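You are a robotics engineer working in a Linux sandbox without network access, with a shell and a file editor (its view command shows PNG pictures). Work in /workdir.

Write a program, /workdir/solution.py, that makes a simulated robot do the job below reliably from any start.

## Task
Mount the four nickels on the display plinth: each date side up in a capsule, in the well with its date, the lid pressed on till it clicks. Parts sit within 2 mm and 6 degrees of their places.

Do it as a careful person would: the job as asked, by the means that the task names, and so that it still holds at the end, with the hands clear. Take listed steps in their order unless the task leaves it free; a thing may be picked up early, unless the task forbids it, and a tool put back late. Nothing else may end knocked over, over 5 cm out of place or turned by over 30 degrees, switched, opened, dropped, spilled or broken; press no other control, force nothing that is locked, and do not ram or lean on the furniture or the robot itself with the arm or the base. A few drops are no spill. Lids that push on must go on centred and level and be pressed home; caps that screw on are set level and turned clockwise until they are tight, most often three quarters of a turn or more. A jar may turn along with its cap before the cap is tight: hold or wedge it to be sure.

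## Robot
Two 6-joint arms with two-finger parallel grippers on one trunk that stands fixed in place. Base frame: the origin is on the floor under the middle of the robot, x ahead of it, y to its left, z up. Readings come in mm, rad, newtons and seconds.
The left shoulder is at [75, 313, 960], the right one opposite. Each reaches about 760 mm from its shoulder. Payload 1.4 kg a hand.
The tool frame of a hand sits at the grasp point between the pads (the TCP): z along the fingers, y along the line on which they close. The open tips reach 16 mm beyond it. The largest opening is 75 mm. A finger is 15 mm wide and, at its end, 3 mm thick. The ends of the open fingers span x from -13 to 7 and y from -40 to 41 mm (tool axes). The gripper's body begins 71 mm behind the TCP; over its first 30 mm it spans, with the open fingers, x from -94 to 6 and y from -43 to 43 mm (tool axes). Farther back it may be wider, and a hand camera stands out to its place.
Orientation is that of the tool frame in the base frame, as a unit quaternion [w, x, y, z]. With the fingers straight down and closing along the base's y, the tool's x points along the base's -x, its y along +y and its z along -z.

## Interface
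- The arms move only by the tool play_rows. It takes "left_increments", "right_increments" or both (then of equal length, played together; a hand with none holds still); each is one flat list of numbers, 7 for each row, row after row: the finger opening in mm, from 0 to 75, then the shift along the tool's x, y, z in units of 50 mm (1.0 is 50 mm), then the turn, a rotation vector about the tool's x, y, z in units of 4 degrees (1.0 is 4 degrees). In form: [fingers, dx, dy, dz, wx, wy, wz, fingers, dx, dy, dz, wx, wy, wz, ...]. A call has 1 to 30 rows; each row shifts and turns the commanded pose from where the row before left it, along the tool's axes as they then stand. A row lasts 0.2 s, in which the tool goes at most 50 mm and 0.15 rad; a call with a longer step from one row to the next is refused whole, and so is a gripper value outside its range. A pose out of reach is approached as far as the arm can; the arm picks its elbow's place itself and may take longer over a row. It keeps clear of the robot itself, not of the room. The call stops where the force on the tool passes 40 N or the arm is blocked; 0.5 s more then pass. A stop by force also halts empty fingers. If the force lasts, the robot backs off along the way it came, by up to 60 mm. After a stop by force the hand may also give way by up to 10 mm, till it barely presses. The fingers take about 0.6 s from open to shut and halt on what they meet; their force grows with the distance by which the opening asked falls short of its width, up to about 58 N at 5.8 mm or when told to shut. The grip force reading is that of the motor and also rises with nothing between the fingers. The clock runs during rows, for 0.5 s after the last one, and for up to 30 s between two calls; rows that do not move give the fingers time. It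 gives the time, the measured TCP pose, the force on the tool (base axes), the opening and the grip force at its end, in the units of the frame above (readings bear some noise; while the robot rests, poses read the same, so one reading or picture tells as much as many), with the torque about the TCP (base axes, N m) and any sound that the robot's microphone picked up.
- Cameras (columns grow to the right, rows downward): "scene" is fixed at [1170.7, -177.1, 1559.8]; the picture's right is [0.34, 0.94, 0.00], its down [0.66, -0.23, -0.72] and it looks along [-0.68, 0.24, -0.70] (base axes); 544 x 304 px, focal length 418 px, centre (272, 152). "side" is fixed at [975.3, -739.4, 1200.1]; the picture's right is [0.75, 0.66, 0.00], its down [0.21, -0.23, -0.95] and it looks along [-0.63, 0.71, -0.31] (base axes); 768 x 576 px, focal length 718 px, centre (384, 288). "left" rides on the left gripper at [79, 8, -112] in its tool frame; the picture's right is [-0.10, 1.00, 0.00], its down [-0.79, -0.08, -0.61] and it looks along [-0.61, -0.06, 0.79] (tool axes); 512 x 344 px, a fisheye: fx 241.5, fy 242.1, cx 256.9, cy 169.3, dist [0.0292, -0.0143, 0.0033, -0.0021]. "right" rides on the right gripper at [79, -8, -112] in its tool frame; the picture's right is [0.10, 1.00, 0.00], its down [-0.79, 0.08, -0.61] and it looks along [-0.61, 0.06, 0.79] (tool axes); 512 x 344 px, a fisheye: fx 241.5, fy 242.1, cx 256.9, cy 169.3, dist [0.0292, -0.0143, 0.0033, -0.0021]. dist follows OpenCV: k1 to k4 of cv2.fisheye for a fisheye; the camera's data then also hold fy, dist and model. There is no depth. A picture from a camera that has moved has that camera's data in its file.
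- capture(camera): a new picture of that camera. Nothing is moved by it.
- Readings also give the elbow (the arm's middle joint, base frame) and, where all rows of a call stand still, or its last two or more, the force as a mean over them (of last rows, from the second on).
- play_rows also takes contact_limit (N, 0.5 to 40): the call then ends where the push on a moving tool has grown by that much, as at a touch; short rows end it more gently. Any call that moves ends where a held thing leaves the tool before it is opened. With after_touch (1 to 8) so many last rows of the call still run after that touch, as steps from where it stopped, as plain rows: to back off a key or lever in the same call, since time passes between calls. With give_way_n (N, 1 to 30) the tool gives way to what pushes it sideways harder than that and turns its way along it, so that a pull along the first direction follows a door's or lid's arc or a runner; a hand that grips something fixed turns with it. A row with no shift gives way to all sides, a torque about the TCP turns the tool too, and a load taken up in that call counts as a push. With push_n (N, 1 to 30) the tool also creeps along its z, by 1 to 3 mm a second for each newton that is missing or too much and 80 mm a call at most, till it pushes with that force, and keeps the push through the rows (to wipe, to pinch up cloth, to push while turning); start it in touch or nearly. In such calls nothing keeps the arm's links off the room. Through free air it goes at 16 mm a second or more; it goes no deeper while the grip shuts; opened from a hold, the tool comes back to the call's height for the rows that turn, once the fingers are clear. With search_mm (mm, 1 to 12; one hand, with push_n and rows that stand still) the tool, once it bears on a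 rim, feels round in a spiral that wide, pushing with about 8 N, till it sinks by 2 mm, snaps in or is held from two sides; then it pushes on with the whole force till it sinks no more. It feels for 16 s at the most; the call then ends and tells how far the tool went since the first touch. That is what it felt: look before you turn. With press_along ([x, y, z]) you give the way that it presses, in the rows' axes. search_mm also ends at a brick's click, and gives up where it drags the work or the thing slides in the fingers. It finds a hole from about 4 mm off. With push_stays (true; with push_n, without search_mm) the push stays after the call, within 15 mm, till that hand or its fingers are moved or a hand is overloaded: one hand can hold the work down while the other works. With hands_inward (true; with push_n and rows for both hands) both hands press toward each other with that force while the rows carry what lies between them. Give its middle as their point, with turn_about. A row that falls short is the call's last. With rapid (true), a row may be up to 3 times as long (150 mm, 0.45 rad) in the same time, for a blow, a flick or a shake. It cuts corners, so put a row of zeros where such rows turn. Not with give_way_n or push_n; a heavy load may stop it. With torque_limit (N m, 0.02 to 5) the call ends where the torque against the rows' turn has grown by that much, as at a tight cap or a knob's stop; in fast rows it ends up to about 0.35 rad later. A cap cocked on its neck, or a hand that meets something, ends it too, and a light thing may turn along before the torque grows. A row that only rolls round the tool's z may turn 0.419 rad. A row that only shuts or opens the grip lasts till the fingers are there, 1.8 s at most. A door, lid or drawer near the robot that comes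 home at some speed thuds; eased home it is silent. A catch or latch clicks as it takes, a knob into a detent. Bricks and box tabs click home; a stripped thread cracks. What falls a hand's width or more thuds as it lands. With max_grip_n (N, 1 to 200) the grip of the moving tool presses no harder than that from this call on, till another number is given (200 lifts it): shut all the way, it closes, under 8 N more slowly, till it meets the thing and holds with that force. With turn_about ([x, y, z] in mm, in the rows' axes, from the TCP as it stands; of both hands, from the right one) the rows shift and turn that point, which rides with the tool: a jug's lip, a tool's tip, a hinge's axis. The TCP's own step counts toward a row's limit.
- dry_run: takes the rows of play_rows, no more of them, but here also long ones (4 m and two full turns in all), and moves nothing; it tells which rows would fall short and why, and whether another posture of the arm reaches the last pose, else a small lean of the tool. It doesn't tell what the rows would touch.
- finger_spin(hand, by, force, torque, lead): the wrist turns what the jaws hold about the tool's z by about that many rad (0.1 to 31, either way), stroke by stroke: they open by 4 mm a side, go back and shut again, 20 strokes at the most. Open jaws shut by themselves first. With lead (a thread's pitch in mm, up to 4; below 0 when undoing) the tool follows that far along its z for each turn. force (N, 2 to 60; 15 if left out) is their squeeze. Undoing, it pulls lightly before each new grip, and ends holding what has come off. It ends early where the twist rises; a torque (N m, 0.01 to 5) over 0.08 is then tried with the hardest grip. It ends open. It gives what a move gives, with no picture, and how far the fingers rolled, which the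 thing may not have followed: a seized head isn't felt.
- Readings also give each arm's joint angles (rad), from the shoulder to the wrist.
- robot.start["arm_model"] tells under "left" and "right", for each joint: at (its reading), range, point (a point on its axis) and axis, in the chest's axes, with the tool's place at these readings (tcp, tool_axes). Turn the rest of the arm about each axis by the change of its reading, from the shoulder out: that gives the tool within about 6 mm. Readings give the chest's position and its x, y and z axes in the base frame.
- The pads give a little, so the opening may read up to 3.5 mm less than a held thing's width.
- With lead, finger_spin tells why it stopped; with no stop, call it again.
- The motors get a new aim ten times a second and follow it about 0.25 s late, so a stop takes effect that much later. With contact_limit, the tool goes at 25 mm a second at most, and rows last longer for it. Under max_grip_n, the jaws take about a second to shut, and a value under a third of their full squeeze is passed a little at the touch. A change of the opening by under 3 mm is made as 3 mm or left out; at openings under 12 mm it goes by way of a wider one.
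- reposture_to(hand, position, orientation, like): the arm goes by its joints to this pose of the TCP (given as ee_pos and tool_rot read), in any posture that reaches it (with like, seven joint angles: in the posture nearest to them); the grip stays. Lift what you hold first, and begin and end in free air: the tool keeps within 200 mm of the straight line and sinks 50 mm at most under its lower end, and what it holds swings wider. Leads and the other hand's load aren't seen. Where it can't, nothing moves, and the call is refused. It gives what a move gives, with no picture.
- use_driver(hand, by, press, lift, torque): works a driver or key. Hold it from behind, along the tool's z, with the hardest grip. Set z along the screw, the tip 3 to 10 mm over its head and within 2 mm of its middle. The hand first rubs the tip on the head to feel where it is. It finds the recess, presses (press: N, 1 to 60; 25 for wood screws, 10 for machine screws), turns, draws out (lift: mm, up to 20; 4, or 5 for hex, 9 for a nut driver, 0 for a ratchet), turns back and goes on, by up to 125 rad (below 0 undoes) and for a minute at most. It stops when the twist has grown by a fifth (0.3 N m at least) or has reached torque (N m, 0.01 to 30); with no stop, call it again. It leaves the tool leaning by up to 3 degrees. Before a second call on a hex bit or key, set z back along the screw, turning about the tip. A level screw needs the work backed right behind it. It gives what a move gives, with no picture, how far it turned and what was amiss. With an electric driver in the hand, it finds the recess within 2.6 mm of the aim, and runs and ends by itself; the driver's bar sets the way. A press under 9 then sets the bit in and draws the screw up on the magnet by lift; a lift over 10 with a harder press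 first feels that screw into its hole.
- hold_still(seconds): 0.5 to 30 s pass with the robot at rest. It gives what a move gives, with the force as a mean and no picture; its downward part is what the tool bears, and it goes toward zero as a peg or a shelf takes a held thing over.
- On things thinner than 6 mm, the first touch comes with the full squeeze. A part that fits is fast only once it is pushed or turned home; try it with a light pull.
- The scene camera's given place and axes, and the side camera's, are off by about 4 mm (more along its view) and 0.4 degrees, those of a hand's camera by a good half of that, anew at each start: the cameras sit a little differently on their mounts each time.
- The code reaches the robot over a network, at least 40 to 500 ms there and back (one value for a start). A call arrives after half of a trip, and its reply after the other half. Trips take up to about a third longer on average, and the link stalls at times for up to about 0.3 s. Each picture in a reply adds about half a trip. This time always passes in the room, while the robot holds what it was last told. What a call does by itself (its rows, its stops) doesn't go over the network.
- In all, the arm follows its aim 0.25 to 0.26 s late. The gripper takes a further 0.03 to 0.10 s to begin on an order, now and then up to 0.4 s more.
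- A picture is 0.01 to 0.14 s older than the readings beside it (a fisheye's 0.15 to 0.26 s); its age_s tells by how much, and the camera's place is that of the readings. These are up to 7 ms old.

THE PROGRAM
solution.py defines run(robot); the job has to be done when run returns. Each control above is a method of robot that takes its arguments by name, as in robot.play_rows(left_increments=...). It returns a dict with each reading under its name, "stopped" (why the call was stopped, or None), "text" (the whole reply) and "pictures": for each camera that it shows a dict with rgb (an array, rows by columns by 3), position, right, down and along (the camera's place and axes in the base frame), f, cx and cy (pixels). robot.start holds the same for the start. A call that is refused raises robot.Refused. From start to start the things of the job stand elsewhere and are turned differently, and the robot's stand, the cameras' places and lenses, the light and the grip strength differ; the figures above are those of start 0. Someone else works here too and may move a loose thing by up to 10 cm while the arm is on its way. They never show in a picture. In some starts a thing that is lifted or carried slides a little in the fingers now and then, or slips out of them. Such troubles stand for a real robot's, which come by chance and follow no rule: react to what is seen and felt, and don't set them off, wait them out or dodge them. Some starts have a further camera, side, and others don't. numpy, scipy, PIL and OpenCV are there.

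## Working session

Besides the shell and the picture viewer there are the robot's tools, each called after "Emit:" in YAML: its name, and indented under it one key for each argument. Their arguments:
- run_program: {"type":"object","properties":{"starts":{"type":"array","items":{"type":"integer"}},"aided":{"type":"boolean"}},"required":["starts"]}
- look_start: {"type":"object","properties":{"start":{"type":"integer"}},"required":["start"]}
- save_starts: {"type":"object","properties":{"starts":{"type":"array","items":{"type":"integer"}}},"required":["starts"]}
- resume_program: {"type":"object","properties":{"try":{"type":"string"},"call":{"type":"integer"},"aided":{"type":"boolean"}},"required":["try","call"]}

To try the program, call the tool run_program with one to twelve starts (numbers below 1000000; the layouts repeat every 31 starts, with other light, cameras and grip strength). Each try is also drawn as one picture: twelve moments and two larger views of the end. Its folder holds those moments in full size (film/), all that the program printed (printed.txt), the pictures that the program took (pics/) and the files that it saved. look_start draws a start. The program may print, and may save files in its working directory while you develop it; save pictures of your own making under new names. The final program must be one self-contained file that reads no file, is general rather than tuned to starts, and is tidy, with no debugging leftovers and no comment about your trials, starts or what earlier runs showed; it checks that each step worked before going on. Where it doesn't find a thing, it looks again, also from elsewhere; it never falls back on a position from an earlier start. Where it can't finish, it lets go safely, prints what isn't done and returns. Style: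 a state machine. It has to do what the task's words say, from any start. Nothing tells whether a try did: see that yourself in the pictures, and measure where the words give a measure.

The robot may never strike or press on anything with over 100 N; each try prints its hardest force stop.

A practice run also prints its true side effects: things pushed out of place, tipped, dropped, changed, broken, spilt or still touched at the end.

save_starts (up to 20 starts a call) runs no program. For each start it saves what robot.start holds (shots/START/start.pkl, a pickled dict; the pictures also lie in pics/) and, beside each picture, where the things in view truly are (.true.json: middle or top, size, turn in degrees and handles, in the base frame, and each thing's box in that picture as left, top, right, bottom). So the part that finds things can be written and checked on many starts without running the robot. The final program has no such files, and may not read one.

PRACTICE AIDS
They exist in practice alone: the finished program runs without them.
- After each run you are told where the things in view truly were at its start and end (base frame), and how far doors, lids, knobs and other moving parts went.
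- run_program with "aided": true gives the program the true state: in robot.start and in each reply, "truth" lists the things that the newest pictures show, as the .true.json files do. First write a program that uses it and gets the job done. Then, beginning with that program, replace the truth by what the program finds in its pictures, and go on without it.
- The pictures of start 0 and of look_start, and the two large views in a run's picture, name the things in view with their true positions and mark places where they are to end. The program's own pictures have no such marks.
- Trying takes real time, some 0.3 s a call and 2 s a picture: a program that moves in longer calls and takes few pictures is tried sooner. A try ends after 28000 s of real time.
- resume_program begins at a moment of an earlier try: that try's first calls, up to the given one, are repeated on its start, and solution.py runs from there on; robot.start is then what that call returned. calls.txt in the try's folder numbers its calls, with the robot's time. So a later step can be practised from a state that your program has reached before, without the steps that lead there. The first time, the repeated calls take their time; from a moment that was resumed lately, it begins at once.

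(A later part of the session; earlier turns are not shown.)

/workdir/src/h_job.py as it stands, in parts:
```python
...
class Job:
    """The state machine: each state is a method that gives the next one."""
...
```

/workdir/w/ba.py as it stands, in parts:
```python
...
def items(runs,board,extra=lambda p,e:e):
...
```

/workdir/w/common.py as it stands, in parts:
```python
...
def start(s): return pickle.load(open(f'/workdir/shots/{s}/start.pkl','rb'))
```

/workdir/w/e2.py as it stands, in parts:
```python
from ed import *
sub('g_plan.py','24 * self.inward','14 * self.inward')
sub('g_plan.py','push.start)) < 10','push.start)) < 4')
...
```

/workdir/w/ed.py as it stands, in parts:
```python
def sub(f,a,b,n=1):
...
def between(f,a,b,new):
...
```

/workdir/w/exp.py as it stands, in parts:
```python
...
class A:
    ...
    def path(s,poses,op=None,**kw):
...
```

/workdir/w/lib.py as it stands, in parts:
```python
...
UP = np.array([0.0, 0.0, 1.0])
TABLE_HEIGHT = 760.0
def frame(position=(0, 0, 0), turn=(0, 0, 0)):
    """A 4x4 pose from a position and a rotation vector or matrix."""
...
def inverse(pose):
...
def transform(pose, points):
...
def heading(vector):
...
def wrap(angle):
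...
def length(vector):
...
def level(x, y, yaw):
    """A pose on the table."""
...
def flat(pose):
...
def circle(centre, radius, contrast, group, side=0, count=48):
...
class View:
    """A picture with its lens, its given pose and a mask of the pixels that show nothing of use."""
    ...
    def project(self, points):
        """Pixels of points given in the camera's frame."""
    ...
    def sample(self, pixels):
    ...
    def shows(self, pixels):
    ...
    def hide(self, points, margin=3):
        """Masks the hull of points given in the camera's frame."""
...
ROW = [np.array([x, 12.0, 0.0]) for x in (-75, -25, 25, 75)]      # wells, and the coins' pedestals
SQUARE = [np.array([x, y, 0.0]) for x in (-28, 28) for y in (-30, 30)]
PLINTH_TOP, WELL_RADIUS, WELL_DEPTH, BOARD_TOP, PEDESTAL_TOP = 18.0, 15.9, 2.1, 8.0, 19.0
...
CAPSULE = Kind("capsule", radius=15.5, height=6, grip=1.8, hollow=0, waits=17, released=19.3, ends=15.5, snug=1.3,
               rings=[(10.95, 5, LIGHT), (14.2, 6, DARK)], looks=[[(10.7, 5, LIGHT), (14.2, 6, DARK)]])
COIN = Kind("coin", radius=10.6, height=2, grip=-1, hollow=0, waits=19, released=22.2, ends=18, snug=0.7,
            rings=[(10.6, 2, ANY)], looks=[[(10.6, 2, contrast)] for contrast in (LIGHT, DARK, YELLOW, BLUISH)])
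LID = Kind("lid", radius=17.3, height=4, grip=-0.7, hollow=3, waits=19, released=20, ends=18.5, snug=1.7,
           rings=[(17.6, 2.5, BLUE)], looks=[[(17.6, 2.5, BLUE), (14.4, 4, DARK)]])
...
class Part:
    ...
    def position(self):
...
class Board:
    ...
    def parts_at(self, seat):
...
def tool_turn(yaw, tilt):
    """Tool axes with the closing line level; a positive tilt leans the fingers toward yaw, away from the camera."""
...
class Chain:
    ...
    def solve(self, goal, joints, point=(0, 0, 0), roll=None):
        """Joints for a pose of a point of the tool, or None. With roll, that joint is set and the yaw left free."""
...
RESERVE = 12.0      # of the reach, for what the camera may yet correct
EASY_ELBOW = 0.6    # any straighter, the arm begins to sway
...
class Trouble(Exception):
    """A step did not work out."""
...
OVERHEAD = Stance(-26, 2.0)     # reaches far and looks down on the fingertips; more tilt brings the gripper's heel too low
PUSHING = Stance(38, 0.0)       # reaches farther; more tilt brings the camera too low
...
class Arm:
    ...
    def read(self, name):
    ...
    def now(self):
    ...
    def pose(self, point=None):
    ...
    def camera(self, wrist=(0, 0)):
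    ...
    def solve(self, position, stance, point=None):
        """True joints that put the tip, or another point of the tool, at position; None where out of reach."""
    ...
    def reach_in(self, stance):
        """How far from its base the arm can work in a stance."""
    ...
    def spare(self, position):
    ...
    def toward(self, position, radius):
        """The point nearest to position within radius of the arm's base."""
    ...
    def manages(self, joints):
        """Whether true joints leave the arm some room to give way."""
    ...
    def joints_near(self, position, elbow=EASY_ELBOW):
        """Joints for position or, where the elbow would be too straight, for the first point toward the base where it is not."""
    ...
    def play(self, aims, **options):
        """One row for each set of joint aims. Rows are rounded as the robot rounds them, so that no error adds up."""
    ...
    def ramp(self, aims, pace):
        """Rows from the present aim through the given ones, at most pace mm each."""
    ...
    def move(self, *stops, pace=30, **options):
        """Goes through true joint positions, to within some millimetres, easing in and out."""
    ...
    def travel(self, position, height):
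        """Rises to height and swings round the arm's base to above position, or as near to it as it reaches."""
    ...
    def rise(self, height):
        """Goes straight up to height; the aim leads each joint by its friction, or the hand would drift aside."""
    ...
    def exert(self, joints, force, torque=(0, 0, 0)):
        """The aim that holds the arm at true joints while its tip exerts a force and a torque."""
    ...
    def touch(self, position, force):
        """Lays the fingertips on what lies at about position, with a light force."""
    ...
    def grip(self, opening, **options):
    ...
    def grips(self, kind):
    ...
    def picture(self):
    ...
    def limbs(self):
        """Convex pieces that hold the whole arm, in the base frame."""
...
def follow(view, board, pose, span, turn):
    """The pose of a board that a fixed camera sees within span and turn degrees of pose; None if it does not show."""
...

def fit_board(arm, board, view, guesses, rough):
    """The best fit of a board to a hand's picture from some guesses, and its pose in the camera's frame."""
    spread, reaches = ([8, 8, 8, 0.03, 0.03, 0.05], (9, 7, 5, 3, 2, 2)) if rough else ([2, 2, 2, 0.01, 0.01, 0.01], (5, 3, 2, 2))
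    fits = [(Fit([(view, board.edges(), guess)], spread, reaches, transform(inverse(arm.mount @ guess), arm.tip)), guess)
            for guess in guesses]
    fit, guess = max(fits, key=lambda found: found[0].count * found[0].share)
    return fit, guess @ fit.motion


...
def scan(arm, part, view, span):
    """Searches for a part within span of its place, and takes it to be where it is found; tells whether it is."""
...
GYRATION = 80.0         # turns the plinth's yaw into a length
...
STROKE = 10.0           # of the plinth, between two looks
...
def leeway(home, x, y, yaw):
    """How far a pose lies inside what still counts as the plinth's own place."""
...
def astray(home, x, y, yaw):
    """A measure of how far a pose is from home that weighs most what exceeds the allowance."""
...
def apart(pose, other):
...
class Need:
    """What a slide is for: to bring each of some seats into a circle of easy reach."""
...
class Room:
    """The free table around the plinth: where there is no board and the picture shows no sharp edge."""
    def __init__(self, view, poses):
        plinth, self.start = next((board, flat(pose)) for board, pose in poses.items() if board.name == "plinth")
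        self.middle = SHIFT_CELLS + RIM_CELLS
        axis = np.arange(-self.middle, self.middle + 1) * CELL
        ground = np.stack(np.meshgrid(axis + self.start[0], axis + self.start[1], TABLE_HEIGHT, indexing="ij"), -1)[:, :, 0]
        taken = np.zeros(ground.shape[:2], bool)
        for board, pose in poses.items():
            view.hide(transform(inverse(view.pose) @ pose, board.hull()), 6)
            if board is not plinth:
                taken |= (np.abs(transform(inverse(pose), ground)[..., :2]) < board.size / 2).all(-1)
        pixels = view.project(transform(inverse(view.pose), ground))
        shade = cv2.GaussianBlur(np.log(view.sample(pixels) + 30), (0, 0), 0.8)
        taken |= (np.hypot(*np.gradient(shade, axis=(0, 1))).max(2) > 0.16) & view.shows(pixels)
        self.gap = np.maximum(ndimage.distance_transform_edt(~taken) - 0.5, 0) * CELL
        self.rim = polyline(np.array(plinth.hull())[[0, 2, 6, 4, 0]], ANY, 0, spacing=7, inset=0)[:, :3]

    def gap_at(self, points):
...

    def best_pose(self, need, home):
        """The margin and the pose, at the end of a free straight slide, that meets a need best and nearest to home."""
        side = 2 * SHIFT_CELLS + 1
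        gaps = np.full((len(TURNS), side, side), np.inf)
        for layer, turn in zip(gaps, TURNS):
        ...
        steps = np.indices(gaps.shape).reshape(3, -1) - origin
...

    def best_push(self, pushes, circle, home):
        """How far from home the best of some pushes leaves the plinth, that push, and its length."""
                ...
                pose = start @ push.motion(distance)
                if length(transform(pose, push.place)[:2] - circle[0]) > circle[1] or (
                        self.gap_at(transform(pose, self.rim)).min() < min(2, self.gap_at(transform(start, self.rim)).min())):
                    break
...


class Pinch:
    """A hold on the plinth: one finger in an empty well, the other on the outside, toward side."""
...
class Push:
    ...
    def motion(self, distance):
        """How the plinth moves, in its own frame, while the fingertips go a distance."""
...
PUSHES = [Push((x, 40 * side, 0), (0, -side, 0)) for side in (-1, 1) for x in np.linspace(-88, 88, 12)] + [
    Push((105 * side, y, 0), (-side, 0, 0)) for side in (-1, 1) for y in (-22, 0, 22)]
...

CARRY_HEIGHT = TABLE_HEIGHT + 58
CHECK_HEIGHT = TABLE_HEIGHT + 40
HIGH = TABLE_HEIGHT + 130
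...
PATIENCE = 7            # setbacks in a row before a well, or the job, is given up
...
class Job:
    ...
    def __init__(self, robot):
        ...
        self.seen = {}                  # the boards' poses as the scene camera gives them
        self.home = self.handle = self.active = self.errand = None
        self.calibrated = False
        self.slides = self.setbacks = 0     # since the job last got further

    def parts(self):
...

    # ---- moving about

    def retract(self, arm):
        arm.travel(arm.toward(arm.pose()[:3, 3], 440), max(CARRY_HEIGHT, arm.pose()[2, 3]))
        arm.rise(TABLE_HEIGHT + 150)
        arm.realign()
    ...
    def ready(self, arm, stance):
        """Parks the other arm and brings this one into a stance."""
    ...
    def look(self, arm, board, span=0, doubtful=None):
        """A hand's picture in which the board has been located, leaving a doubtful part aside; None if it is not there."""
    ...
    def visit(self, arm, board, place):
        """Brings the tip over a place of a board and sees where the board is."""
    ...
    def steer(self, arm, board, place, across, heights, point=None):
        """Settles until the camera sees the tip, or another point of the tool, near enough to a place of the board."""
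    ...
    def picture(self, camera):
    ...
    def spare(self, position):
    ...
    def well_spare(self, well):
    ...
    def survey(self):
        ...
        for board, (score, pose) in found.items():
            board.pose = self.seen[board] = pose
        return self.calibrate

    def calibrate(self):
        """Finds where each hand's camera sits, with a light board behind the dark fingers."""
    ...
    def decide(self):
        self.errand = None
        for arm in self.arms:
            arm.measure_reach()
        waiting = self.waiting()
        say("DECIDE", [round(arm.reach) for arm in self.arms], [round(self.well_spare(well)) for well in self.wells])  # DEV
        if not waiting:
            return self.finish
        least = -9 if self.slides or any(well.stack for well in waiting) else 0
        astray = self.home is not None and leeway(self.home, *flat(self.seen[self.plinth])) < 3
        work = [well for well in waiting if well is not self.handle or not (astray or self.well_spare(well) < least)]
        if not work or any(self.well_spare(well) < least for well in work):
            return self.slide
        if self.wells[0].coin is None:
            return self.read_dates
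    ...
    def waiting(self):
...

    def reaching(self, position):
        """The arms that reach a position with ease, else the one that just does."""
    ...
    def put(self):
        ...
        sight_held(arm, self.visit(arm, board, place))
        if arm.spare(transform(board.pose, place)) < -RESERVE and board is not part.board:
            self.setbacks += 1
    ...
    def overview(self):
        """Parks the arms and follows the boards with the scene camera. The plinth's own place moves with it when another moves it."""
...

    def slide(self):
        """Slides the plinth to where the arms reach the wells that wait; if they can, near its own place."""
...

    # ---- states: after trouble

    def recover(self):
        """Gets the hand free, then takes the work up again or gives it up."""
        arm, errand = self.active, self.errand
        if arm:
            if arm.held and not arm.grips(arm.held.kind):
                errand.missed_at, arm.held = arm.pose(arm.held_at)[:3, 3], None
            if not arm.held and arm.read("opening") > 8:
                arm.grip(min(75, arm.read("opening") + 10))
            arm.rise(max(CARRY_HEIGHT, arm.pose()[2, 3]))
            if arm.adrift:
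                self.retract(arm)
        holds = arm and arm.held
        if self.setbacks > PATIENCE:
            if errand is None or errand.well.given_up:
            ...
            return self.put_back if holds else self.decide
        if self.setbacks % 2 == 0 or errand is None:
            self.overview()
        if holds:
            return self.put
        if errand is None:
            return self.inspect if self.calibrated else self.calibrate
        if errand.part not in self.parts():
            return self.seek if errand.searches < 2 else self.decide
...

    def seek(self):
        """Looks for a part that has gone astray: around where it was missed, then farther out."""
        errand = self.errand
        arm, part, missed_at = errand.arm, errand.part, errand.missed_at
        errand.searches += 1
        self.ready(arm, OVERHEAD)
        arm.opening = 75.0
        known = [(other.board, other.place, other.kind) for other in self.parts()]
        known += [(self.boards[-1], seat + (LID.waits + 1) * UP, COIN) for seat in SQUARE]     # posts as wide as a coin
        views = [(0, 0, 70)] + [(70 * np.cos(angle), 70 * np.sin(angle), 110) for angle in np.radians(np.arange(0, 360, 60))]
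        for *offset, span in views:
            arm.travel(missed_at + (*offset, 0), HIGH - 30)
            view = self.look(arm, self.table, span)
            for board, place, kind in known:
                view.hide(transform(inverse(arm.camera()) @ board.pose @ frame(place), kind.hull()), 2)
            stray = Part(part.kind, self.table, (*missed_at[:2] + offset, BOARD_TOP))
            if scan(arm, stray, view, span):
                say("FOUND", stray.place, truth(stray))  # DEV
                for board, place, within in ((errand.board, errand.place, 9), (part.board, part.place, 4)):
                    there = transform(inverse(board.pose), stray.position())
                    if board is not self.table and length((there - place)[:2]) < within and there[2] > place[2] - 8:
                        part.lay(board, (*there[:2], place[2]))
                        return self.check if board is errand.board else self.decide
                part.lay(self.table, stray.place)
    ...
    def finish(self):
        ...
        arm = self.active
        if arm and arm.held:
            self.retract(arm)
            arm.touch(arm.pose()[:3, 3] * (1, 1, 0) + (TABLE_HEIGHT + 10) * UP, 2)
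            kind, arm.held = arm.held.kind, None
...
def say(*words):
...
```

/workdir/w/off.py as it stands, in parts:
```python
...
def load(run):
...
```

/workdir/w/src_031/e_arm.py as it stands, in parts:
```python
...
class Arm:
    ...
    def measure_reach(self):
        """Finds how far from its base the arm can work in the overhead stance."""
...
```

View /workdir/w/m.png

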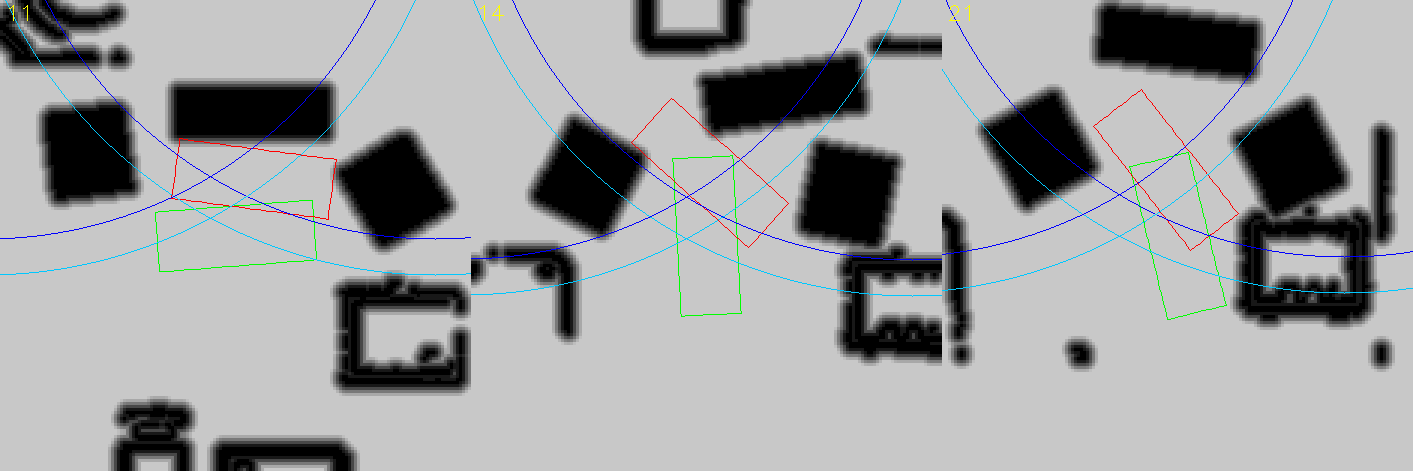

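```bash
cd /workdir/w; cat > e3.py <<'E'
from ed import *
f='h_job.py'
sub(f,'CARRY_HEIGHT = TABLE_HEIGHT + 58','CARRY_HEIGHT = TABLE_HEIGHT + 50')
sub(f,'''        self.home = self.handle = self.active = self.errand = None
        self.calibrated = False
        self.slides = self.setbacks = 0     # since the job last got further
''','''        self.home = self.active = self.errand = self.earlier = None
        self.calibrated = False
        self.slides = self.setbacks = 0     # since the job last got further
        self.pushes = 0
''')
sub(f,'''    def retract(self, arm):
        arm.travel(arm.toward(arm.pose()[:3, 3], 440), max(CARRY_HEIGHT, arm.pose()[2, 3]))
''','''    def retract(self, arm):
        arm.travel(arm.toward(arm.pose()[:3, 3], 440), max(CARRY_HEIGHT + 20, arm.pose()[2, 3]))
''')
sub(f,'''            board.pose = self.seen[board] = pose
        return self.calibrate
''','''            board.pose = self.seen[board] = pose
        self.earlier = view, self.hulls()
        return self.calibrate
''')
sub(f,'''    # ---- moving about
''','''    def hulls(self):
        """Where the scene camera should see each board and each part."""
        things = {board: transform(pose, board.hull()) for board, pose in self.seen.items()}
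        for part in self.parts():
            things[part] = transform(self.seen.get(part.board, part.board.pose), part.kind.hull() + part.place)
        return things

    # ---- moving about
''')
between(f,'''        for arm in self.arms:
            arm.measure_reach()''','''        if self.wells[0].coin is None:''','''        for arm in self.arms:
            arm.reach = arm.reach_in(OVERHEAD)
        work = self.waiting()
        say("DECIDE", [round(arm.reach) for arm in self.arms], [round(self.well_spare(well)) for well in self.wells])  # DEV
        if not work:
            return self.finish if self.home is None else self.restore
        untouched = self.home is None and not self.plinth.parts
        if self.empty_wells() and self.slides < 4 and min(map(self.well_spare, work)) < (4 if untouched else -4):
            return self.slide
''')
sub(f,'''    def reaching(self''','''    def empty_wells(self):
        return [well for well in self.wells if not self.plinth.parts_at(well.seat)]

    def reaching(self''')
sub(f,'''        if arm.spare(transform(board.pose, place)) < -RESERVE and board is not part.board:''','''        arm.reach = arm.reach_in(OVERHEAD)
        if arm.spare(transform(board.pose, place)) < (-8 if self.empty_wells() and self.slides < 4 else -RESERVE) and board is not part.board:''')
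between(f,'    def slide(self):','    # ---- states: after trouble','''    def track(self, arm, expected):
        """Follows the plinth with the scene camera while an arm moves it; tells whether it shows."""
        plinth, before, view = self.plinth, self.seen[self.plinth], self.picture("scene")
        for hull in arm.limbs():
            view.hide(transform(inverse(view.pose), hull))
        found = follow(view, plinth, expected, 22, 10)
        self.seen[plinth] = expected if found is None else found
        plinth.pose = level(*flat(plinth.pose) + flat(self.seen[plinth]) - flat(before))
        return found is not None

    def review(self):
        """Clears the hand after it has moved the plinth, and sees where that has got to."""
        self.active.rise(CARRY_HEIGHT)
        home, self.home = self.home, None
        offset = flat(self.seen[self.plinth]) - flat(self.plinth.pose)
        self.earlier = self.overview(), self.hulls()
        self.home, self.plinth.pose = home, level(*flat(self.seen[self.plinth]) - offset)

    def slide(self):
        """Slides the plinth, no farther than it must, to where the arms reach the wells that wait."""
        plinth = self.plinth
        self.slides += 1
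        room = Room(self.overview(), self.seen)
        self.home = room.start if self.home is None else self.home
        offset = room.start - flat(plinth.pose)
        need = Need([well.seat for well in self.waiting()], [(arm.base[:2] + offset[:2], arm.reach - 4) for arm in self.arms])
        margin, goal = room.best_pose(need, self.home)
        say("SLIDE", margin, (goal - room.start) * (1, 1, 57.3), "offset", offset)  # DEV
        if margin < need.margin(*room.start) + 2:
            return self.inspect
        pinch, stance = self.choose_pinch([level(*pose - offset) for pose in np.linspace(room.start, goal, 7)], room)
        arm = pinch.arm
        self.ready(arm, stance)
        arm.opening = min(75.0, pinch.width + 20)
        self.visit(arm, plinth, pinch.place)
        self.steer(arm, plinth, pinch.place + 16 * UP, 4, (-4, 4))
        self.steer(arm, plinth, pinch.place + 6 * UP, 2.5, (-2, 2))
        arm.touch(transform(plinth.pose, pinch.place), 1.5)
        arm.grip(0, max_grip_n=200)
        say("PINCH", arm.hand, pinch.place, pinch.width, np.degrees(stance.tilt), stance.roll, arm.read("opening"), arm.now()[2])  # DEV
        try:
            self.tow(arm, pinch, goal, lambda pose: need.margin(*pose) > min(margin - 2, 9))
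            arm.move(arm.now(), pace=10)
        except (Trouble, self.robot.Refused) as trouble:
            print(f"The hold on the plinth ended early: {trouble}")
            say("TOW", trouble)  # DEV
        arm.grip(min(75.0, arm.read("opening") + 16))
        self.review()
        reached = need.margin(*flat(self.seen[plinth]))
        say("SLID", reached, leeway(self.home, *flat(self.seen[plinth])))  # DEV
        if apart(self.seen[plinth], level(*goal)) < apart(level(*room.start), level(*goal)) - 15:
            self.slides = min(self.slides, 1)
        return self.slide if reached < min(margin - 5, 2) and self.slides < 4 else self.inspect

    def choose_pinch(self, path, room):
        """The hold that is firmest and lasts longest along the path, and the stance that takes it."""
        best = ((0,), None, None)
        for arm, well, tilt in itertools.product(self.arms, self.empty_wells(), (36, 42, 46)):
            for side in [(0, -1, 0)] + [(np.sign(well.seat[0]), 0, 0)] * (well in self.wells[1:-1]):
                pinch = Pinch(arm, well.seat, np.array(side, float), self.plinth)
                stances = list(itertools.takewhile(bool, (pinch.stance(pose, tilt) for pose in path)))
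                if len(stances) > 1 and room.gap_at(transform(level(*room.start), pinch.outside)) > 0:
                    elbow = arm.solve(transform(path[0], pinch.place), stances[0])[2]
                    merit = (min(len(stances), 3), elbow > EASY_ELBOW, pinch.width, len(stances), min(elbow, 0.9), -abs(tilt - 42))
                    best = max(best, (merit, pinch, stances[0]), key=lambda option: option[0])
        if best[1] is None:
            raise Trouble("the plinth is out of reach")
        return best[1:]

    def tow(self, arm, pinch, goal, enough):
        """Draws the held plinth straight toward goal, stroke by stroke, until it is far enough or the hold gives."""
        def left():
            gap = goal - flat(self.seen[self.plinth])
            return np.r_[gap[:2], GYRATION * wrap(gap[2])]

        plinth, pull, whole, gripped, blind = self.plinth, 3.5, left(), arm.read("opening"), 0
        for _ in range(int(length(whole) / 6) + 8):
            before, seen, hand = left(), self.seen[plinth], arm.pose()
            if enough(flat(seen)) or length(before) < 3 or blind > 3 or not pinch.width - 7 < arm.read("opening") < gripped + 0.7:
                break
            step = before - whole * max(0, (before @ whole / length(whole) - STROKE) / length(whole))
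            step *= min(1, 1.3 * STROKE / length(step))
            way = step / length(step)
            target = level(*flat(plinth.pose) + step / (1, 1, GYRATION)) @ inverse(plinth.pose) @ hand
            joints = arm.chain.solve(frame(target[:3, 3], tool_turn(heading(target[:3, 2]), arm.stance.tilt)), arm.now(), arm.tip)
            if not arm.manages(joints):
                break
            force = pull * way * (1, 1, 0)
            torque = (pull * GYRATION * way[2] + np.cross(plinth.pose[:3, 3] - hand[:3, 3], force)[2]) * UP
            aim = arm.exert(joints, force - 1.2 * UP, torque)
            arm.play(arm.ramp([aim], 8) + [aim])
            carried = [level(*pose[:2, 3], heading(pose[:3, 2])) for pose in (arm.pose(), hand)]
            expected = level(*flat(seen) + flat(carried[0] @ inverse(carried[1]) @ plinth.pose) - flat(plinth.pose))
            blind = 0 if self.track(arm, expected) else blind + 1
            say("TOW", pull, step, before - left(), "blind", blind, (flat(expected) - flat(self.seen[plinth])) * (1, 1, 80),  # DEV
                "z", arm.pose()[2, 3] - 760, arm.read("opening"), (1e3 * (arm.aim - arm.joints())).round())  # DEV
            pull = np.clip(pull + 0.08 * (step - (before - left())) @ way + 0.3 * (length(before - left()) < 2), 2, 8.5)

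    def restore(self):
        """Pushes the plinth back toward its own place."""
        plinth, room = self.plinth, Room(self.overview(), self.seen)
        say("RESTORE", leeway(self.home, *room.start), (room.start - self.home) * (1, 1, 57.3))  # DEV
        if leeway(self.home, *room.start) > 6 or self.pushes >= 6:
            return self.finish
        self.pushes += 1
        offset = room.start - flat(plinth.pose)
        rest, push, distance, arm = min(
            ((*room.best_push(PUSHES, (arm.base[:2] + offset[:2], arm.reach_in(PUSHING) - 4), self.home), arm) for arm in self.arms),
            key=lambda option: option[0])
        if rest > astray(self.home, *room.start) - 3:
            return self.finish
        say("PUSH", arm.hand, push.place, distance, rest)  # DEV
        self.ready(arm, PUSHING)
        arm.opening = 3.0
        self.visit(arm, plinth, push.start)
        self.steer(arm, plinth, push.start + 28 * UP, 2.5, (-4, 4))
        arm.touch(transform(plinth.pose, push.start), 1.5)
        try:
            self.shove(arm, push, distance, room)
            arm.move(arm.joints_near(arm.pose()[:3, 3] + plinth.pose[:3, :3] @ (4 * UP - 8 * push.inward), 0), pace=10)
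        except (Trouble, self.robot.Refused) as trouble:
            print(f"The push on the plinth ended early: {trouble}")
            say("SHOVE", trouble)  # DEV
        self.review()
        return self.restore

    def shove(self, arm, push, distance, room):
        """Slides the fingertips along the table, stroke by stroke, as long as that brings the plinth nearer to its place."""
        plinth, force, floor, blind = self.plinth, 1.0, arm.pose()[2, 3], 0
        for _ in range(int(distance / 7) + 8):
            seen, hand, inward = self.seen[plinth], arm.pose()[:3, 3], plinth.pose[:3, :3] @ push.inward
            ahead = seen @ push.motion(STROKE)
            if (astray(self.home, *flat(ahead)) > astray(self.home, *flat(seen)) or leeway(self.home, *flat(seen)) > 20
                    or room.clearance(ahead) < min(2, room.clearance(seen)) or blind > 2 or hand[2] > floor + 6):
                break
            standoff = (transform(plinth.pose, push.place) - hand) @ inward
            target = transform(plinth.pose @ push.motion(STROKE), push.place - standoff * push.inward)
            joints = arm.solve(np.r_[target[:2], min(hand[2], floor)], PUSHING)
            if not arm.manages(joints):
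                break
            aim = arm.exert(joints, force * inward - 1.5 * UP)
            arm.play(arm.ramp([aim], 8) + [aim])
            gone = length((arm.pose()[:3, 3] - hand)[:2])
            blind = 0 if self.track(arm, seen @ push.motion(gone)) else blind + 1
            say("SHOVE", force, standoff, gone, (flat(self.seen[plinth]) - flat(seen)) * (1, 1, 80), "model", (flat(seen @ push.motion(gone)) - flat(seen)) * (1, 1, 80),  # DEV
                blind, "z", arm.pose()[2, 3] - 760, (1e3 * (arm.aim - arm.joints())).round())  # DEV
            force = np.clip(force + 0.12 * (STROKE - gone), 1, 8)

''')
between(f,'    def recover(self):','''        if self.setbacks > PATIENCE''','''    def recover(self):
        """Gets the hand free, then takes the work up again or gives it up."""
        arm, errand = self.active, self.errand
        if arm:
            if arm.held and not arm.grips(arm.held.kind):
                errand.missed_at, arm.held = arm.pose(arm.held_at)[:3, 3], None
            if not arm.held and arm.read("opening") > 8:
                arm.grip(min(75, arm.read("opening") + 10))
            arm.rise(max(CARRY_HEIGHT, arm.pose()[2, 3]))
            if arm.adrift and not arm.held:
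                self.retract(arm)
        holds = arm and arm.held
''')
between(f,'''        if self.setbacks % 2 == 0 or errand is None:''','''        if errand is None:
            return self.inspect''','''        if holds:
            return self.put
        if self.setbacks % 2 == 0 or errand is None:
            self.overview()
''')
between(f,'    def seek(self):','''                say("FOUND"''','''    def seek(self):
        """Looks for a part that has gone astray: where the scene has changed, then all along its way."""
        errand = self.errand
        part, missed_at, origin = errand.part, errand.missed_at, errand.part.position()
        errand.searches += 1
        way = np.linspace(missed_at, origin, int(length(missed_at - origin) / 80) + 2)
        spots = [(spot, 28) for spot in new_spots(*self.earlier, self.overview(), self.hulls(), way)]
        spots += [(spot, 75) for spot in way] + [(missed_at + 80 * np.array([np.cos(angle), np.sin(angle), 0]), 100)
                                                 for angle in np.radians(np.arange(0, 360, 72))]
        known = [(other.board, other.place, other.kind) for other in self.parts()]
        known += [(self.boards[-1], seat + (LID.waits + 1) * UP, COIN) for seat in SQUARE]     # posts as wide as a coin
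        for spot, span in spots:
            arm = errand.arm if errand.arm.spare(spot) > -40 else max(self.arms, key=lambda arm: arm.spare(spot))
            self.ready(arm, OVERHEAD)
            arm.opening = 75.0
            arm.travel(spot, HIGH - 40)
            view = self.look(arm, self.table, span)
            wells = [(self.plinth, seat + CAPSULE.ends * UP, CAPSULE) for seat in ROW if span > 30]
            for board, place, kind in known + wells:
                view.hide(transform(inverse(arm.camera()) @ board.pose @ frame(place), kind.hull()), 2)
            stray = Part(part.kind, self.table, (*spot[:2], BOARD_TOP))
            if scan(arm, stray, view, span):
''')
sub(f,'''        if arm and arm.held:
            self.retract(arm)
            arm.touch(arm.pose()[:3, 3] * (1, 1, 0) + (TABLE_HEIGHT + 10) * UP, 2)''','''        if arm and arm.held:
            arm.touch(arm.pose()[:3, 3] * (1, 1, 0) + (TABLE_HEIGHT + 12) * UP, 2)''')
g='g_plan.py'
sub(g,'''    def best_pose(self''','''    def clearance(self, pose):
        return self.gap_at(transform(pose, self.rim)).min()

    def best_pose(self''')
sub(g,'''                if length(transform(pose, push.place)[:2] - circle[0]) > circle[1] or (
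                        self.gap_at(transform(pose, self.rim)).min() < min(2, self.gap_at(transform(start, self.rim)).min())):''','''                if length(transform(pose, push.place)[:2] - circle[0]) > circle[1] or self.clearance(pose) < min(2, self.clearance(start)):''')
sub(g,'''        self.middle = SHIFT''','''        view = View(view.lens)
        self.middle = SHIFT''')
sub('f_world.py','''def fit_board(''','''def new_spots(before, then, view, now, way):
    """Small spots in a fixed camera's picture that an earlier one lacks, the strongest and nearest to a way first.

    then and now hold the hulls of the known things in both pictures; what has moved between them is left aside.
    """
    view = View(view.lens)
    for thing in {*then, *now}:
        hulls = [things[thing] for things in (then, now) if thing in things]
        if len(hulls) == 1 or np.abs(hulls[0] - hulls[1]).max() > 8:
            for hull in hulls:
                view.hide(transform(inverse(view.pose), hull), 3)
    ground = np.stack(np.meshgrid(np.arange(250, 800, 3.0), np.arange(-600, 600, 3.0), TABLE_HEIGHT + 6, indexing="ij"), -1)[:, :, 0]
    pixels = view.project(transform(inverse(view.pose), ground))
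    change = np.log((view.sample(pixels) + 25) / (before.sample(pixels) + 25))
    change -= ndimage.median_filter(change[::3, ::3], (9, 9, 1)).repeat(3, 0).repeat(3, 1)[:len(change), :change.shape[1]]
    strength = cv2.GaussianBlur(np.linalg.norm(cv2.GaussianBlur(change, (0, 0), 1), axis=2) * view.shows(pixels), (0, 0), 2.5)
    peaks = (strength == ndimage.maximum_filter(strength, 13)) & (strength > 3 * np.median(strength[view.shows(pixels)]))
    distance = np.linalg.norm(ground[peaks][:, None, :2] - way[:, :2], axis=2).min(1)
    merit = strength[peaks] / (1 + (distance / 150) ** 2)
    say("SPOTS", np.median(strength[view.shows(pixels)]) * 100, *np.c_[ground[peaks][:, :2], strength[peaks] * 100][np.argsort(-merit)[:4]].round())  # DEV
    return ground[peaks][np.argsort(-merit)[:4]]


def fit_board(''')
E
python e3.py; sh build.sh; python lint.py lib.py; cat > t22.py <<'E'
from off import *
import lib
from common import start
L=load('031_start222');P=[e for e in L if e['kind']=='picture' and 'scene' in e['reply']['pictures']]
print([e['n'] for e in P])
v={e['n']:View(e['reply']['pictures']['scene']) for e in P}
v[0]=View(start(222%31+0)['pictures']['scene'])
k=[n for n in v if n>82][0]
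print(k);print(new_spots(v[35 if 35 in v else 34],{},v[k],{},np.array([[586,162,0.],[450,150,0]])),lib.OUT)
a=v[35 if 35 in v else 34].rgb;b=v[k].rgb
cv2.imwrite('m.png',cv2.resize(np.vstack([b[...,::-1],128+np.log((b+25)/(a+25))[...,::-1]*300]).clip(0,255).astype(np.uint8),None,fx=1.7,fy=1.7))
E
python t22.py; python mv.py 031_start222 nickel
```

```text
unknown attrs ['__name__', 'as_matrix', 'as_quat', 'as_rotvec', 'at', 'capture', 'lstsq', 'norm', 'pinv', 'play_rows', 'reposture_to', 'svd', 'write']
unused ['Fatal', 'Job', 'checkpoint', 'dump', 'recover', 'report', 'residual', 'resume', 'survey']
[8, 11, 13, 17, 19, 22, 24, 29, 30, 31, 32, 33, 34, 35, 89, 93, 96, 123, 130, 131, 132, 138, 139, 147, 148, 154, 155, 156, 161, 162, 167, 168, 173, 174, 179, 180, 181, 182, 184, 185, 187]
89
[[454. 213. 766.]
 [610. 192. 766.]
 [442. 129. 766.]
 [397. 219. 766.]] ['SPOTS 0.8908803 [454. 213.  43.] [610. 192.  35.] [442. 129.  33.] [397. 219.  39.]']
0 10.8 old nickel 427 180 780 -93 0
0 10.8 dark war nickel 473 91 780 -68 0
0 10.8 shiny nickel 405 225 780 -43 0
0 10.8 modern nickel 450 136 780 -18 0
6 39.3 nickel 702 319 773 -70 0
55 366.0 modern nickel 620 195 826 -1 0
56 369.4 modern nickel 625 201 793 0 0
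57 382.1 modern nickel 624 199 783 -1 0
58 388.5 modern nickel 623 201 784 -1 1
60 394.9 modern nickel 624 200 781 -1 7
66 435.5 modern nickel 624 202 780 2 1
67 445.1 modern nickel 623 200 779 3 0
82 547.8 shiny nickel 458 216 761 159 180
110 884.7 dark war nickel 573 103 825 -60 1
111 887.9 dark war nickel 580 112 792 -59 1
112 901.5 dark war nickel 580 112 783 -59 1
113 904.4 dark war nickel 580 112 779 -59 0
122 954.6 modern nickel 624 202 779 3 0
130 967.7 dark war nickel 581 112 779 -61 0
130 967.7 modern nickel 626 201 779 2 0
147 967.7 dark war nickel 582 113 779 -63 0
147 967.7 modern nickel 629 200 779 0 0
154 967.7 dark war nickel 584 114 779 -66 0
154 967.7 modern nickel 635 198 779 -3 0
180 967.7 dark war nickel 582 115 779 -66 0
```

View /workdir/w/m.png

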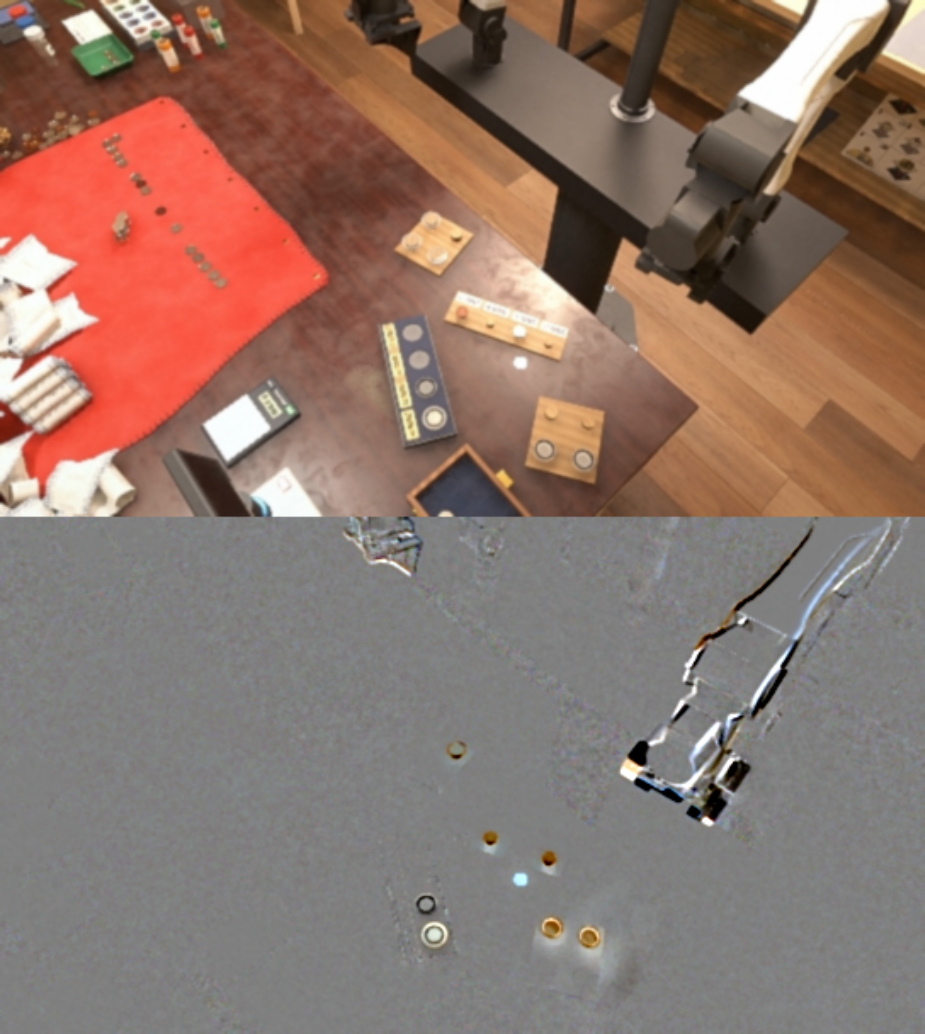

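```bash
cd /workdir/w; cat > e4.py <<'E'
from ed import *
sub('f_world.py','np.arange(250, 800, 3.0)','np.arange(320, 800, 3.0)')
sub('h_job.py','''            self.ready(arm, OVERHEAD)
            arm.opening = 75.0
            arm.travel(spot, HIGH - 40)
''','''            if arm.solve(arm.toward(np.r_[spot[:2], HIGH - 40], arm.reach - 40), OVERHEAD) is None:
                continue
            self.ready(arm, OVERHEAD)
            arm.opening = 75.0
            arm.travel(spot, HIGH - 40)
''')
E
python e4.py; cat > hook.py <<'E'
MAXT=6
def stop(job,state): return False
def skip(job):
    say("SKIP",[round(job.well_spare(w)) for w in job.wells])
    for w in job.wells: w.closed=True
    return job.decide
Job.read_dates=skip;Job.skip=skip
E
cp hook.py hook_slide.py; cd ..; sh w/mk.sh
```

```text
(no output)
```

Emit:
run_program:
  starts: [312,318,321,340]
  aided: true

```text
start 312: the program ran to its end; ended at 278 s after 187 calls; force stops 0; side effects: none; picture: runs/034_start312/film.png
truly, at the start (base frame, mm): display plinth middle [673.0, -46.0, 769.0], turned -13.0 degrees; coin capsule middle [427.0, 153.0, 780.0], turned -81.0 degrees; old nickel middle [466.0, -28.0, 780.0], turned -117.0 degrees; coin capsule middle [435.0, 98.0, 780.0], turned -81.0 degrees; dark war nickel middle [472.0, -128.0, 780.0], turned -92.0 degrees; coin capsule middle [486.0, 162.0, 780.0], turned -81.0 degrees; shiny nickel middle [464.0, 22.0, 780.0], turned -67.0 degrees; coin capsule middle [494.0, 107.0, 780.0], turned -81.0 degrees; modern nickel middle [469.0, -78.0, 780.0], turned -42.0 degrees; capsule lid middle [521.0, -215.0, 781.0], turned -106.0 degrees; capsule lid middle [505.0, -269.0, 781.0], turned -106.0 degrees; capsule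 lid middle [578.0, -232.0, 781.0], turned -106.0 degrees; capsule lid middle [562.0, -286.0, 781.0], turned -106.0 degrees; find board middle [456.0, -54.0, 769.0], turned -87.0 degrees; lid board middle [542.0, -251.0, 771.0], turned -106.0 degrees; capsule board middle [460.0, 130.0, 768.0], turned -81.0 degrees
truly, at the end (base frame, mm): display plinth middle [654.0, -31.0, 769.0], turned -27.0 degrees; coin capsule middle [427.0, 153.0, 780.0], turned -81.0 degrees; old nickel middle [466.0, -28.0, 780.0], turned -117.0 degrees; coin capsule middle [435.0, 98.0, 780.0], turned -81.0 degrees; dark war nickel middle [472.0, -128.0, 780.0], turned -92.0 degrees; coin capsule middle [486.0, 162.0, 780.0], turned -81.0 degrees; shiny nickel middle [464.0, 22.0, 780.0], turned -67.0 degrees; coin capsule middle [494.0, 107.0, 780.0], turned -81.0 degrees; modern nickel middle [469.0, -78.0, 780.0], turned -42.0 degrees; capsule lid middle [521.0, -215.0, 781.0], turned -106.0 degrees; capsule lid middle [505.0, -269.0, 781.0], turned -106.0 degrees; capsule lid middle [578.0, -232.0, 781.0], turned -106.0 degrees; capsule lid middle [562.0, -286.0, 781.0], turned -106.0 degrees; capsule board middle [460.0, 130.0, 768.0], turned -81.0 degrees; lid board middle [542.0, -251.0, 771.0], turned -106.0 degrees; find board middle [456.0, -54.0, 769.0], turned -87.0 degrees
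truly, parts that move: coin case lid turns from 0 (shut) to 105 (open) degrees: -0 at the start, -0 to -0 on the way, -0 at the end; scale power button slides from 0 (shut) to 2 (open) mm: -0 at the start, -0 to -0 on the way, -0 at the end
All four nickels are mounted.

start 318: the program ran to its end; ended at 196 s after 109 calls; force stops 0; side effects: none; picture: runs/034_start318/film.png
truly, at the start (base frame, mm): display plinth middle [614.0, 29.0, 769.0], turned 9.0 degrees; coin capsule middle [458.0, 244.0, 780.0], turned -107.0 degrees; old nickel middle [462.0, 25.0, 780.0], turned -120.0 degrees; coin capsule middle [442.0, 190.0, 780.0], turned -107.0 degrees; dark war nickel middle [462.0, -75.0, 780.0], turned -95.0 degrees; coin capsule middle [516.0, 226.0, 780.0], turned -107.0 degrees; shiny nickel middle [462.0, 75.0, 780.0], turned -70.0 degrees; coin capsule middle [499.0, 173.0, 780.0], turned -107.0 degrees; modern nickel middle [462.0, -25.0, 780.0], turned -45.0 degrees; capsule lid middle [513.0, -158.0, 781.0], turned -122.0 degrees; capsule lid middle [483.0, -206.0, 781.0], turned -122.0 degrees; capsule lid middle [564.0, -190.0, 781.0], turned -122.0 degrees; capsule lid middle [534.0, -238.0, 781.0], turned -122.0 degrees; capsule board middle [479.0, 208.0, 768.0], turned -107.0 degrees; find board middle [450.0, 0.0, 769.0], turned -90.0 degrees; lid board middle [524.0, -198.0, 771.0], turned -122.0 degrees
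truly, at the end (base frame, mm): display plinth middle [624.0, -10.0, 769.0], turned 35.0 degrees; coin capsule middle [458.0, 244.0, 780.0], turned -107.0 degrees; old nickel middle [462.0, 25.0, 780.0], turned -120.0 degrees; coin capsule middle [442.0, 190.0, 780.0], turned -107.0 degrees; dark war nickel middle [462.0, -75.0, 780.0], turned -95.0 degrees; coin capsule middle [516.0, 226.0, 780.0], turned -107.0 degrees; shiny nickel middle [462.0, 75.0, 780.0], turned -70.0 degrees; coin capsule middle [499.0, 173.0, 780.0], turned -107.0 degrees; modern nickel middle [462.0, -25.0, 780.0], turned -45.0 degrees; capsule lid middle [513.0, -158.0, 781.0], turned -122.0 degrees; capsule lid middle [483.0, -206.0, 781.0], turned -122.0 degrees; capsule lid middle [564.0, -190.0, 781.0], turned -122.0 degrees; capsule lid middle [534.0, -238.0, 781.0], turned -122.0 degrees; capsule board middle [479.0, 208.0, 768.0], turned -107.0 degrees; lid board middle [524.0, -198.0, 771.0], turned -122.0 degrees; find board middle [450.0, 0.0, 769.0], turned -90.0 degrees
truly, parts that move: coin case lid turns from 0 (shut) to 105 (open) degrees: -0 at the start, -0 to -0 on the way, -0 at the end
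All four nickels are mounted.

start 321: the program ran to its end; ended at 226 s after 137 calls; force stops 0; side effects: none; picture: runs/034_start321/film.png
truly, at the start (base frame, mm): display plinth middle [639.0, 34.0, 769.0], turned -86.0 degrees; coin capsule middle [539.0, 254.0, 780.0], turned -60.0 degrees; old nickel middle [486.0, 81.0, 780.0], turned -120.0 degrees; coin capsule middle [567.0, 206.0, 780.0], turned -60.0 degrees; dark war nickel middle [486.0, -19.0, 780.0], turned -95.0 degrees; coin capsule middle [591.0, 284.0, 780.0], turned -60.0 degrees; shiny nickel middle [486.0, 131.0, 780.0], turned -70.0 degrees; coin capsule middle [619.0, 236.0, 780.0], turned -60.0 degrees; modern nickel middle [486.0, 31.0, 780.0], turned -45.0 degrees; capsule lid middle [495.0, -137.0, 781.0], turned -83.0 degrees; capsule lid middle [502.0, -193.0, 781.0], turned -83.0 degrees; capsule lid middle [554.0, -130.0, 781.0], turned -83.0 degrees; capsule lid middle [561.0, -185.0, 781.0], turned -83.0 degrees; lid board middle [528.0, -161.0, 771.0], turned -83.0 degrees; capsule board middle [579.0, 245.0, 768.0], turned -60.0 degrees
truly, at the end (base frame, mm): display plinth middle [603.0, 19.0, 769.0], turned -61.0 degrees; coin capsule middle [539.0, 254.0, 780.0], turned -60.0 degrees; old nickel middle [486.0, 81.0, 780.0], turned -120.0 degrees; coin capsule middle [567.0, 206.0, 780.0], turned -60.0 degrees; dark war nickel middle [486.0, -19.0, 780.0], turned -95.0 degrees; coin capsule middle [591.0, 284.0, 780.0], turned -60.0 degrees; shiny nickel middle [486.0, 131.0, 780.0], turned -70.0 degrees; coin capsule middle [619.0, 236.0, 780.0], turned -60.0 degrees; modern nickel middle [486.0, 31.0, 780.0], turned -45.0 degrees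; capsule lid middle [495.0, -137.0, 781.0], turned -83.0 degrees; capsule lid middle [502.0, -193.0, 781.0], turned -83.0 degrees; capsule lid middle [554.0, -130.0, 781.0], turned -83.0 degrees; capsule lid middle [561.0, -185.0, 781.0], turned -83.0 degrees; lid board middle [528.0, -161.0, 771.0], turned -83.0 degrees; capsule board middle [579.0, 245.0, 768.0], turned -60.0 degrees; find board middle [474.0, 56.0, 769.0], turned -90.0 degrees
truly, parts that move: scale tare button slides from 0 (shut) to 2 (open) mm: -0 at the start, -0 to -0 on the way, -0 at the end; coin case lid turns from 0 (shut) to 105 (open) degrees: -0 at the start, -0 to -0 on the way, -0 at the end; scale power button slides from 0 (shut) to 2 (open) mm: -0 at the start, -0 to -0 on the way, -0 at the end
All four nickels are mounted.

start 340: the program ran to its end; ended at 394 s after 196 calls; force stops 0; side effects: none; picture: runs/034_start340/film.png
truly, at the start (base frame, mm): display plinth middle [687.0, -99.0, 769.0], turned -166.0 degrees; coin capsule middle [477.0, 169.0, 780.0], turned -64.0 degrees; old nickel middle [499.0, -14.0, 780.0], turned -123.0 degrees; coin capsule middle [502.0, 118.0, 780.0], turned -64.0 degrees; dark war nickel middle [495.0, -114.0, 780.0], turned -98.0 degrees; coin capsule middle [531.0, 195.0, 780.0], turned -64.0 degrees; shiny nickel middle [502.0, 36.0, 780.0], turned -73.0 degrees; coin capsule middle [555.0, 145.0, 780.0], turned -64.0 degrees; modern nickel middle [497.0, -64.0, 780.0], turned -48.0 degrees; capsule lid middle [568.0, -264.0, 781.0], turned -77.0 degrees; capsule lid middle [580.0, -319.0, 781.0], turned -77.0 degrees; capsule lid middle [626.0, -250.0, 781.0], turned -77.0 degrees; capsule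 lid middle [639.0, -305.0, 781.0], turned -77.0 degrees; capsule board middle [516.0, 157.0, 768.0], turned -64.0 degrees
truly, at the end (base frame, mm): display plinth middle [658.0, -114.0, 769.0], turned -177.0 degrees; coin capsule middle [477.0, 169.0, 780.0], turned -64.0 degrees; old nickel middle [499.0, -14.0, 780.0], turned -123.0 degrees; coin capsule middle [502.0, 118.0, 780.0], turned -64.0 degrees; dark war nickel middle [495.0, -114.0, 780.0], turned -98.0 degrees; coin capsule middle [531.0, 195.0, 780.0], turned -64.0 degrees; shiny nickel middle [502.0, 36.0, 780.0], turned -73.0 degrees; coin capsule middle [555.0, 145.0, 780.0], turned -64.0 degrees; modern nickel middle [497.0, -64.0, 780.0], turned -48.0 degrees; capsule lid middle [568.0, -264.0, 781.0], turned -77.0 degrees; capsule lid middle [580.0, -319.0, 781.0], turned -77.0 degrees; capsule lid middle [626.0, -250.0, 781.0], turned -77.0 degrees; capsule lid middle [639.0, -305.0, 781.0], turned -77.0 degrees; capsule board middle [516.0, 157.0, 768.0], turned -64.0 degrees; lid board middle [603.0, -284.0, 771.0], turned -77.0 degrees; find board middle [486.0, -38.0, 769.0], turned -93.0 degrees
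truly, parts that move: coin case lid turns from 0 (shut) to 105 (open) degrees: -0 at the start, -0 to -0 on the way, -0 at the end; scale power button slides from 0 (shut) to 2 (open) mm: -0 at the start, -0 to -0 on the way, -0 at the end; scale tare button slides from 0 (shut) to 2 (open) mm: -0 at the start, -0 to -0 on the way, -0 at the end
All four nickels are mounted.
```

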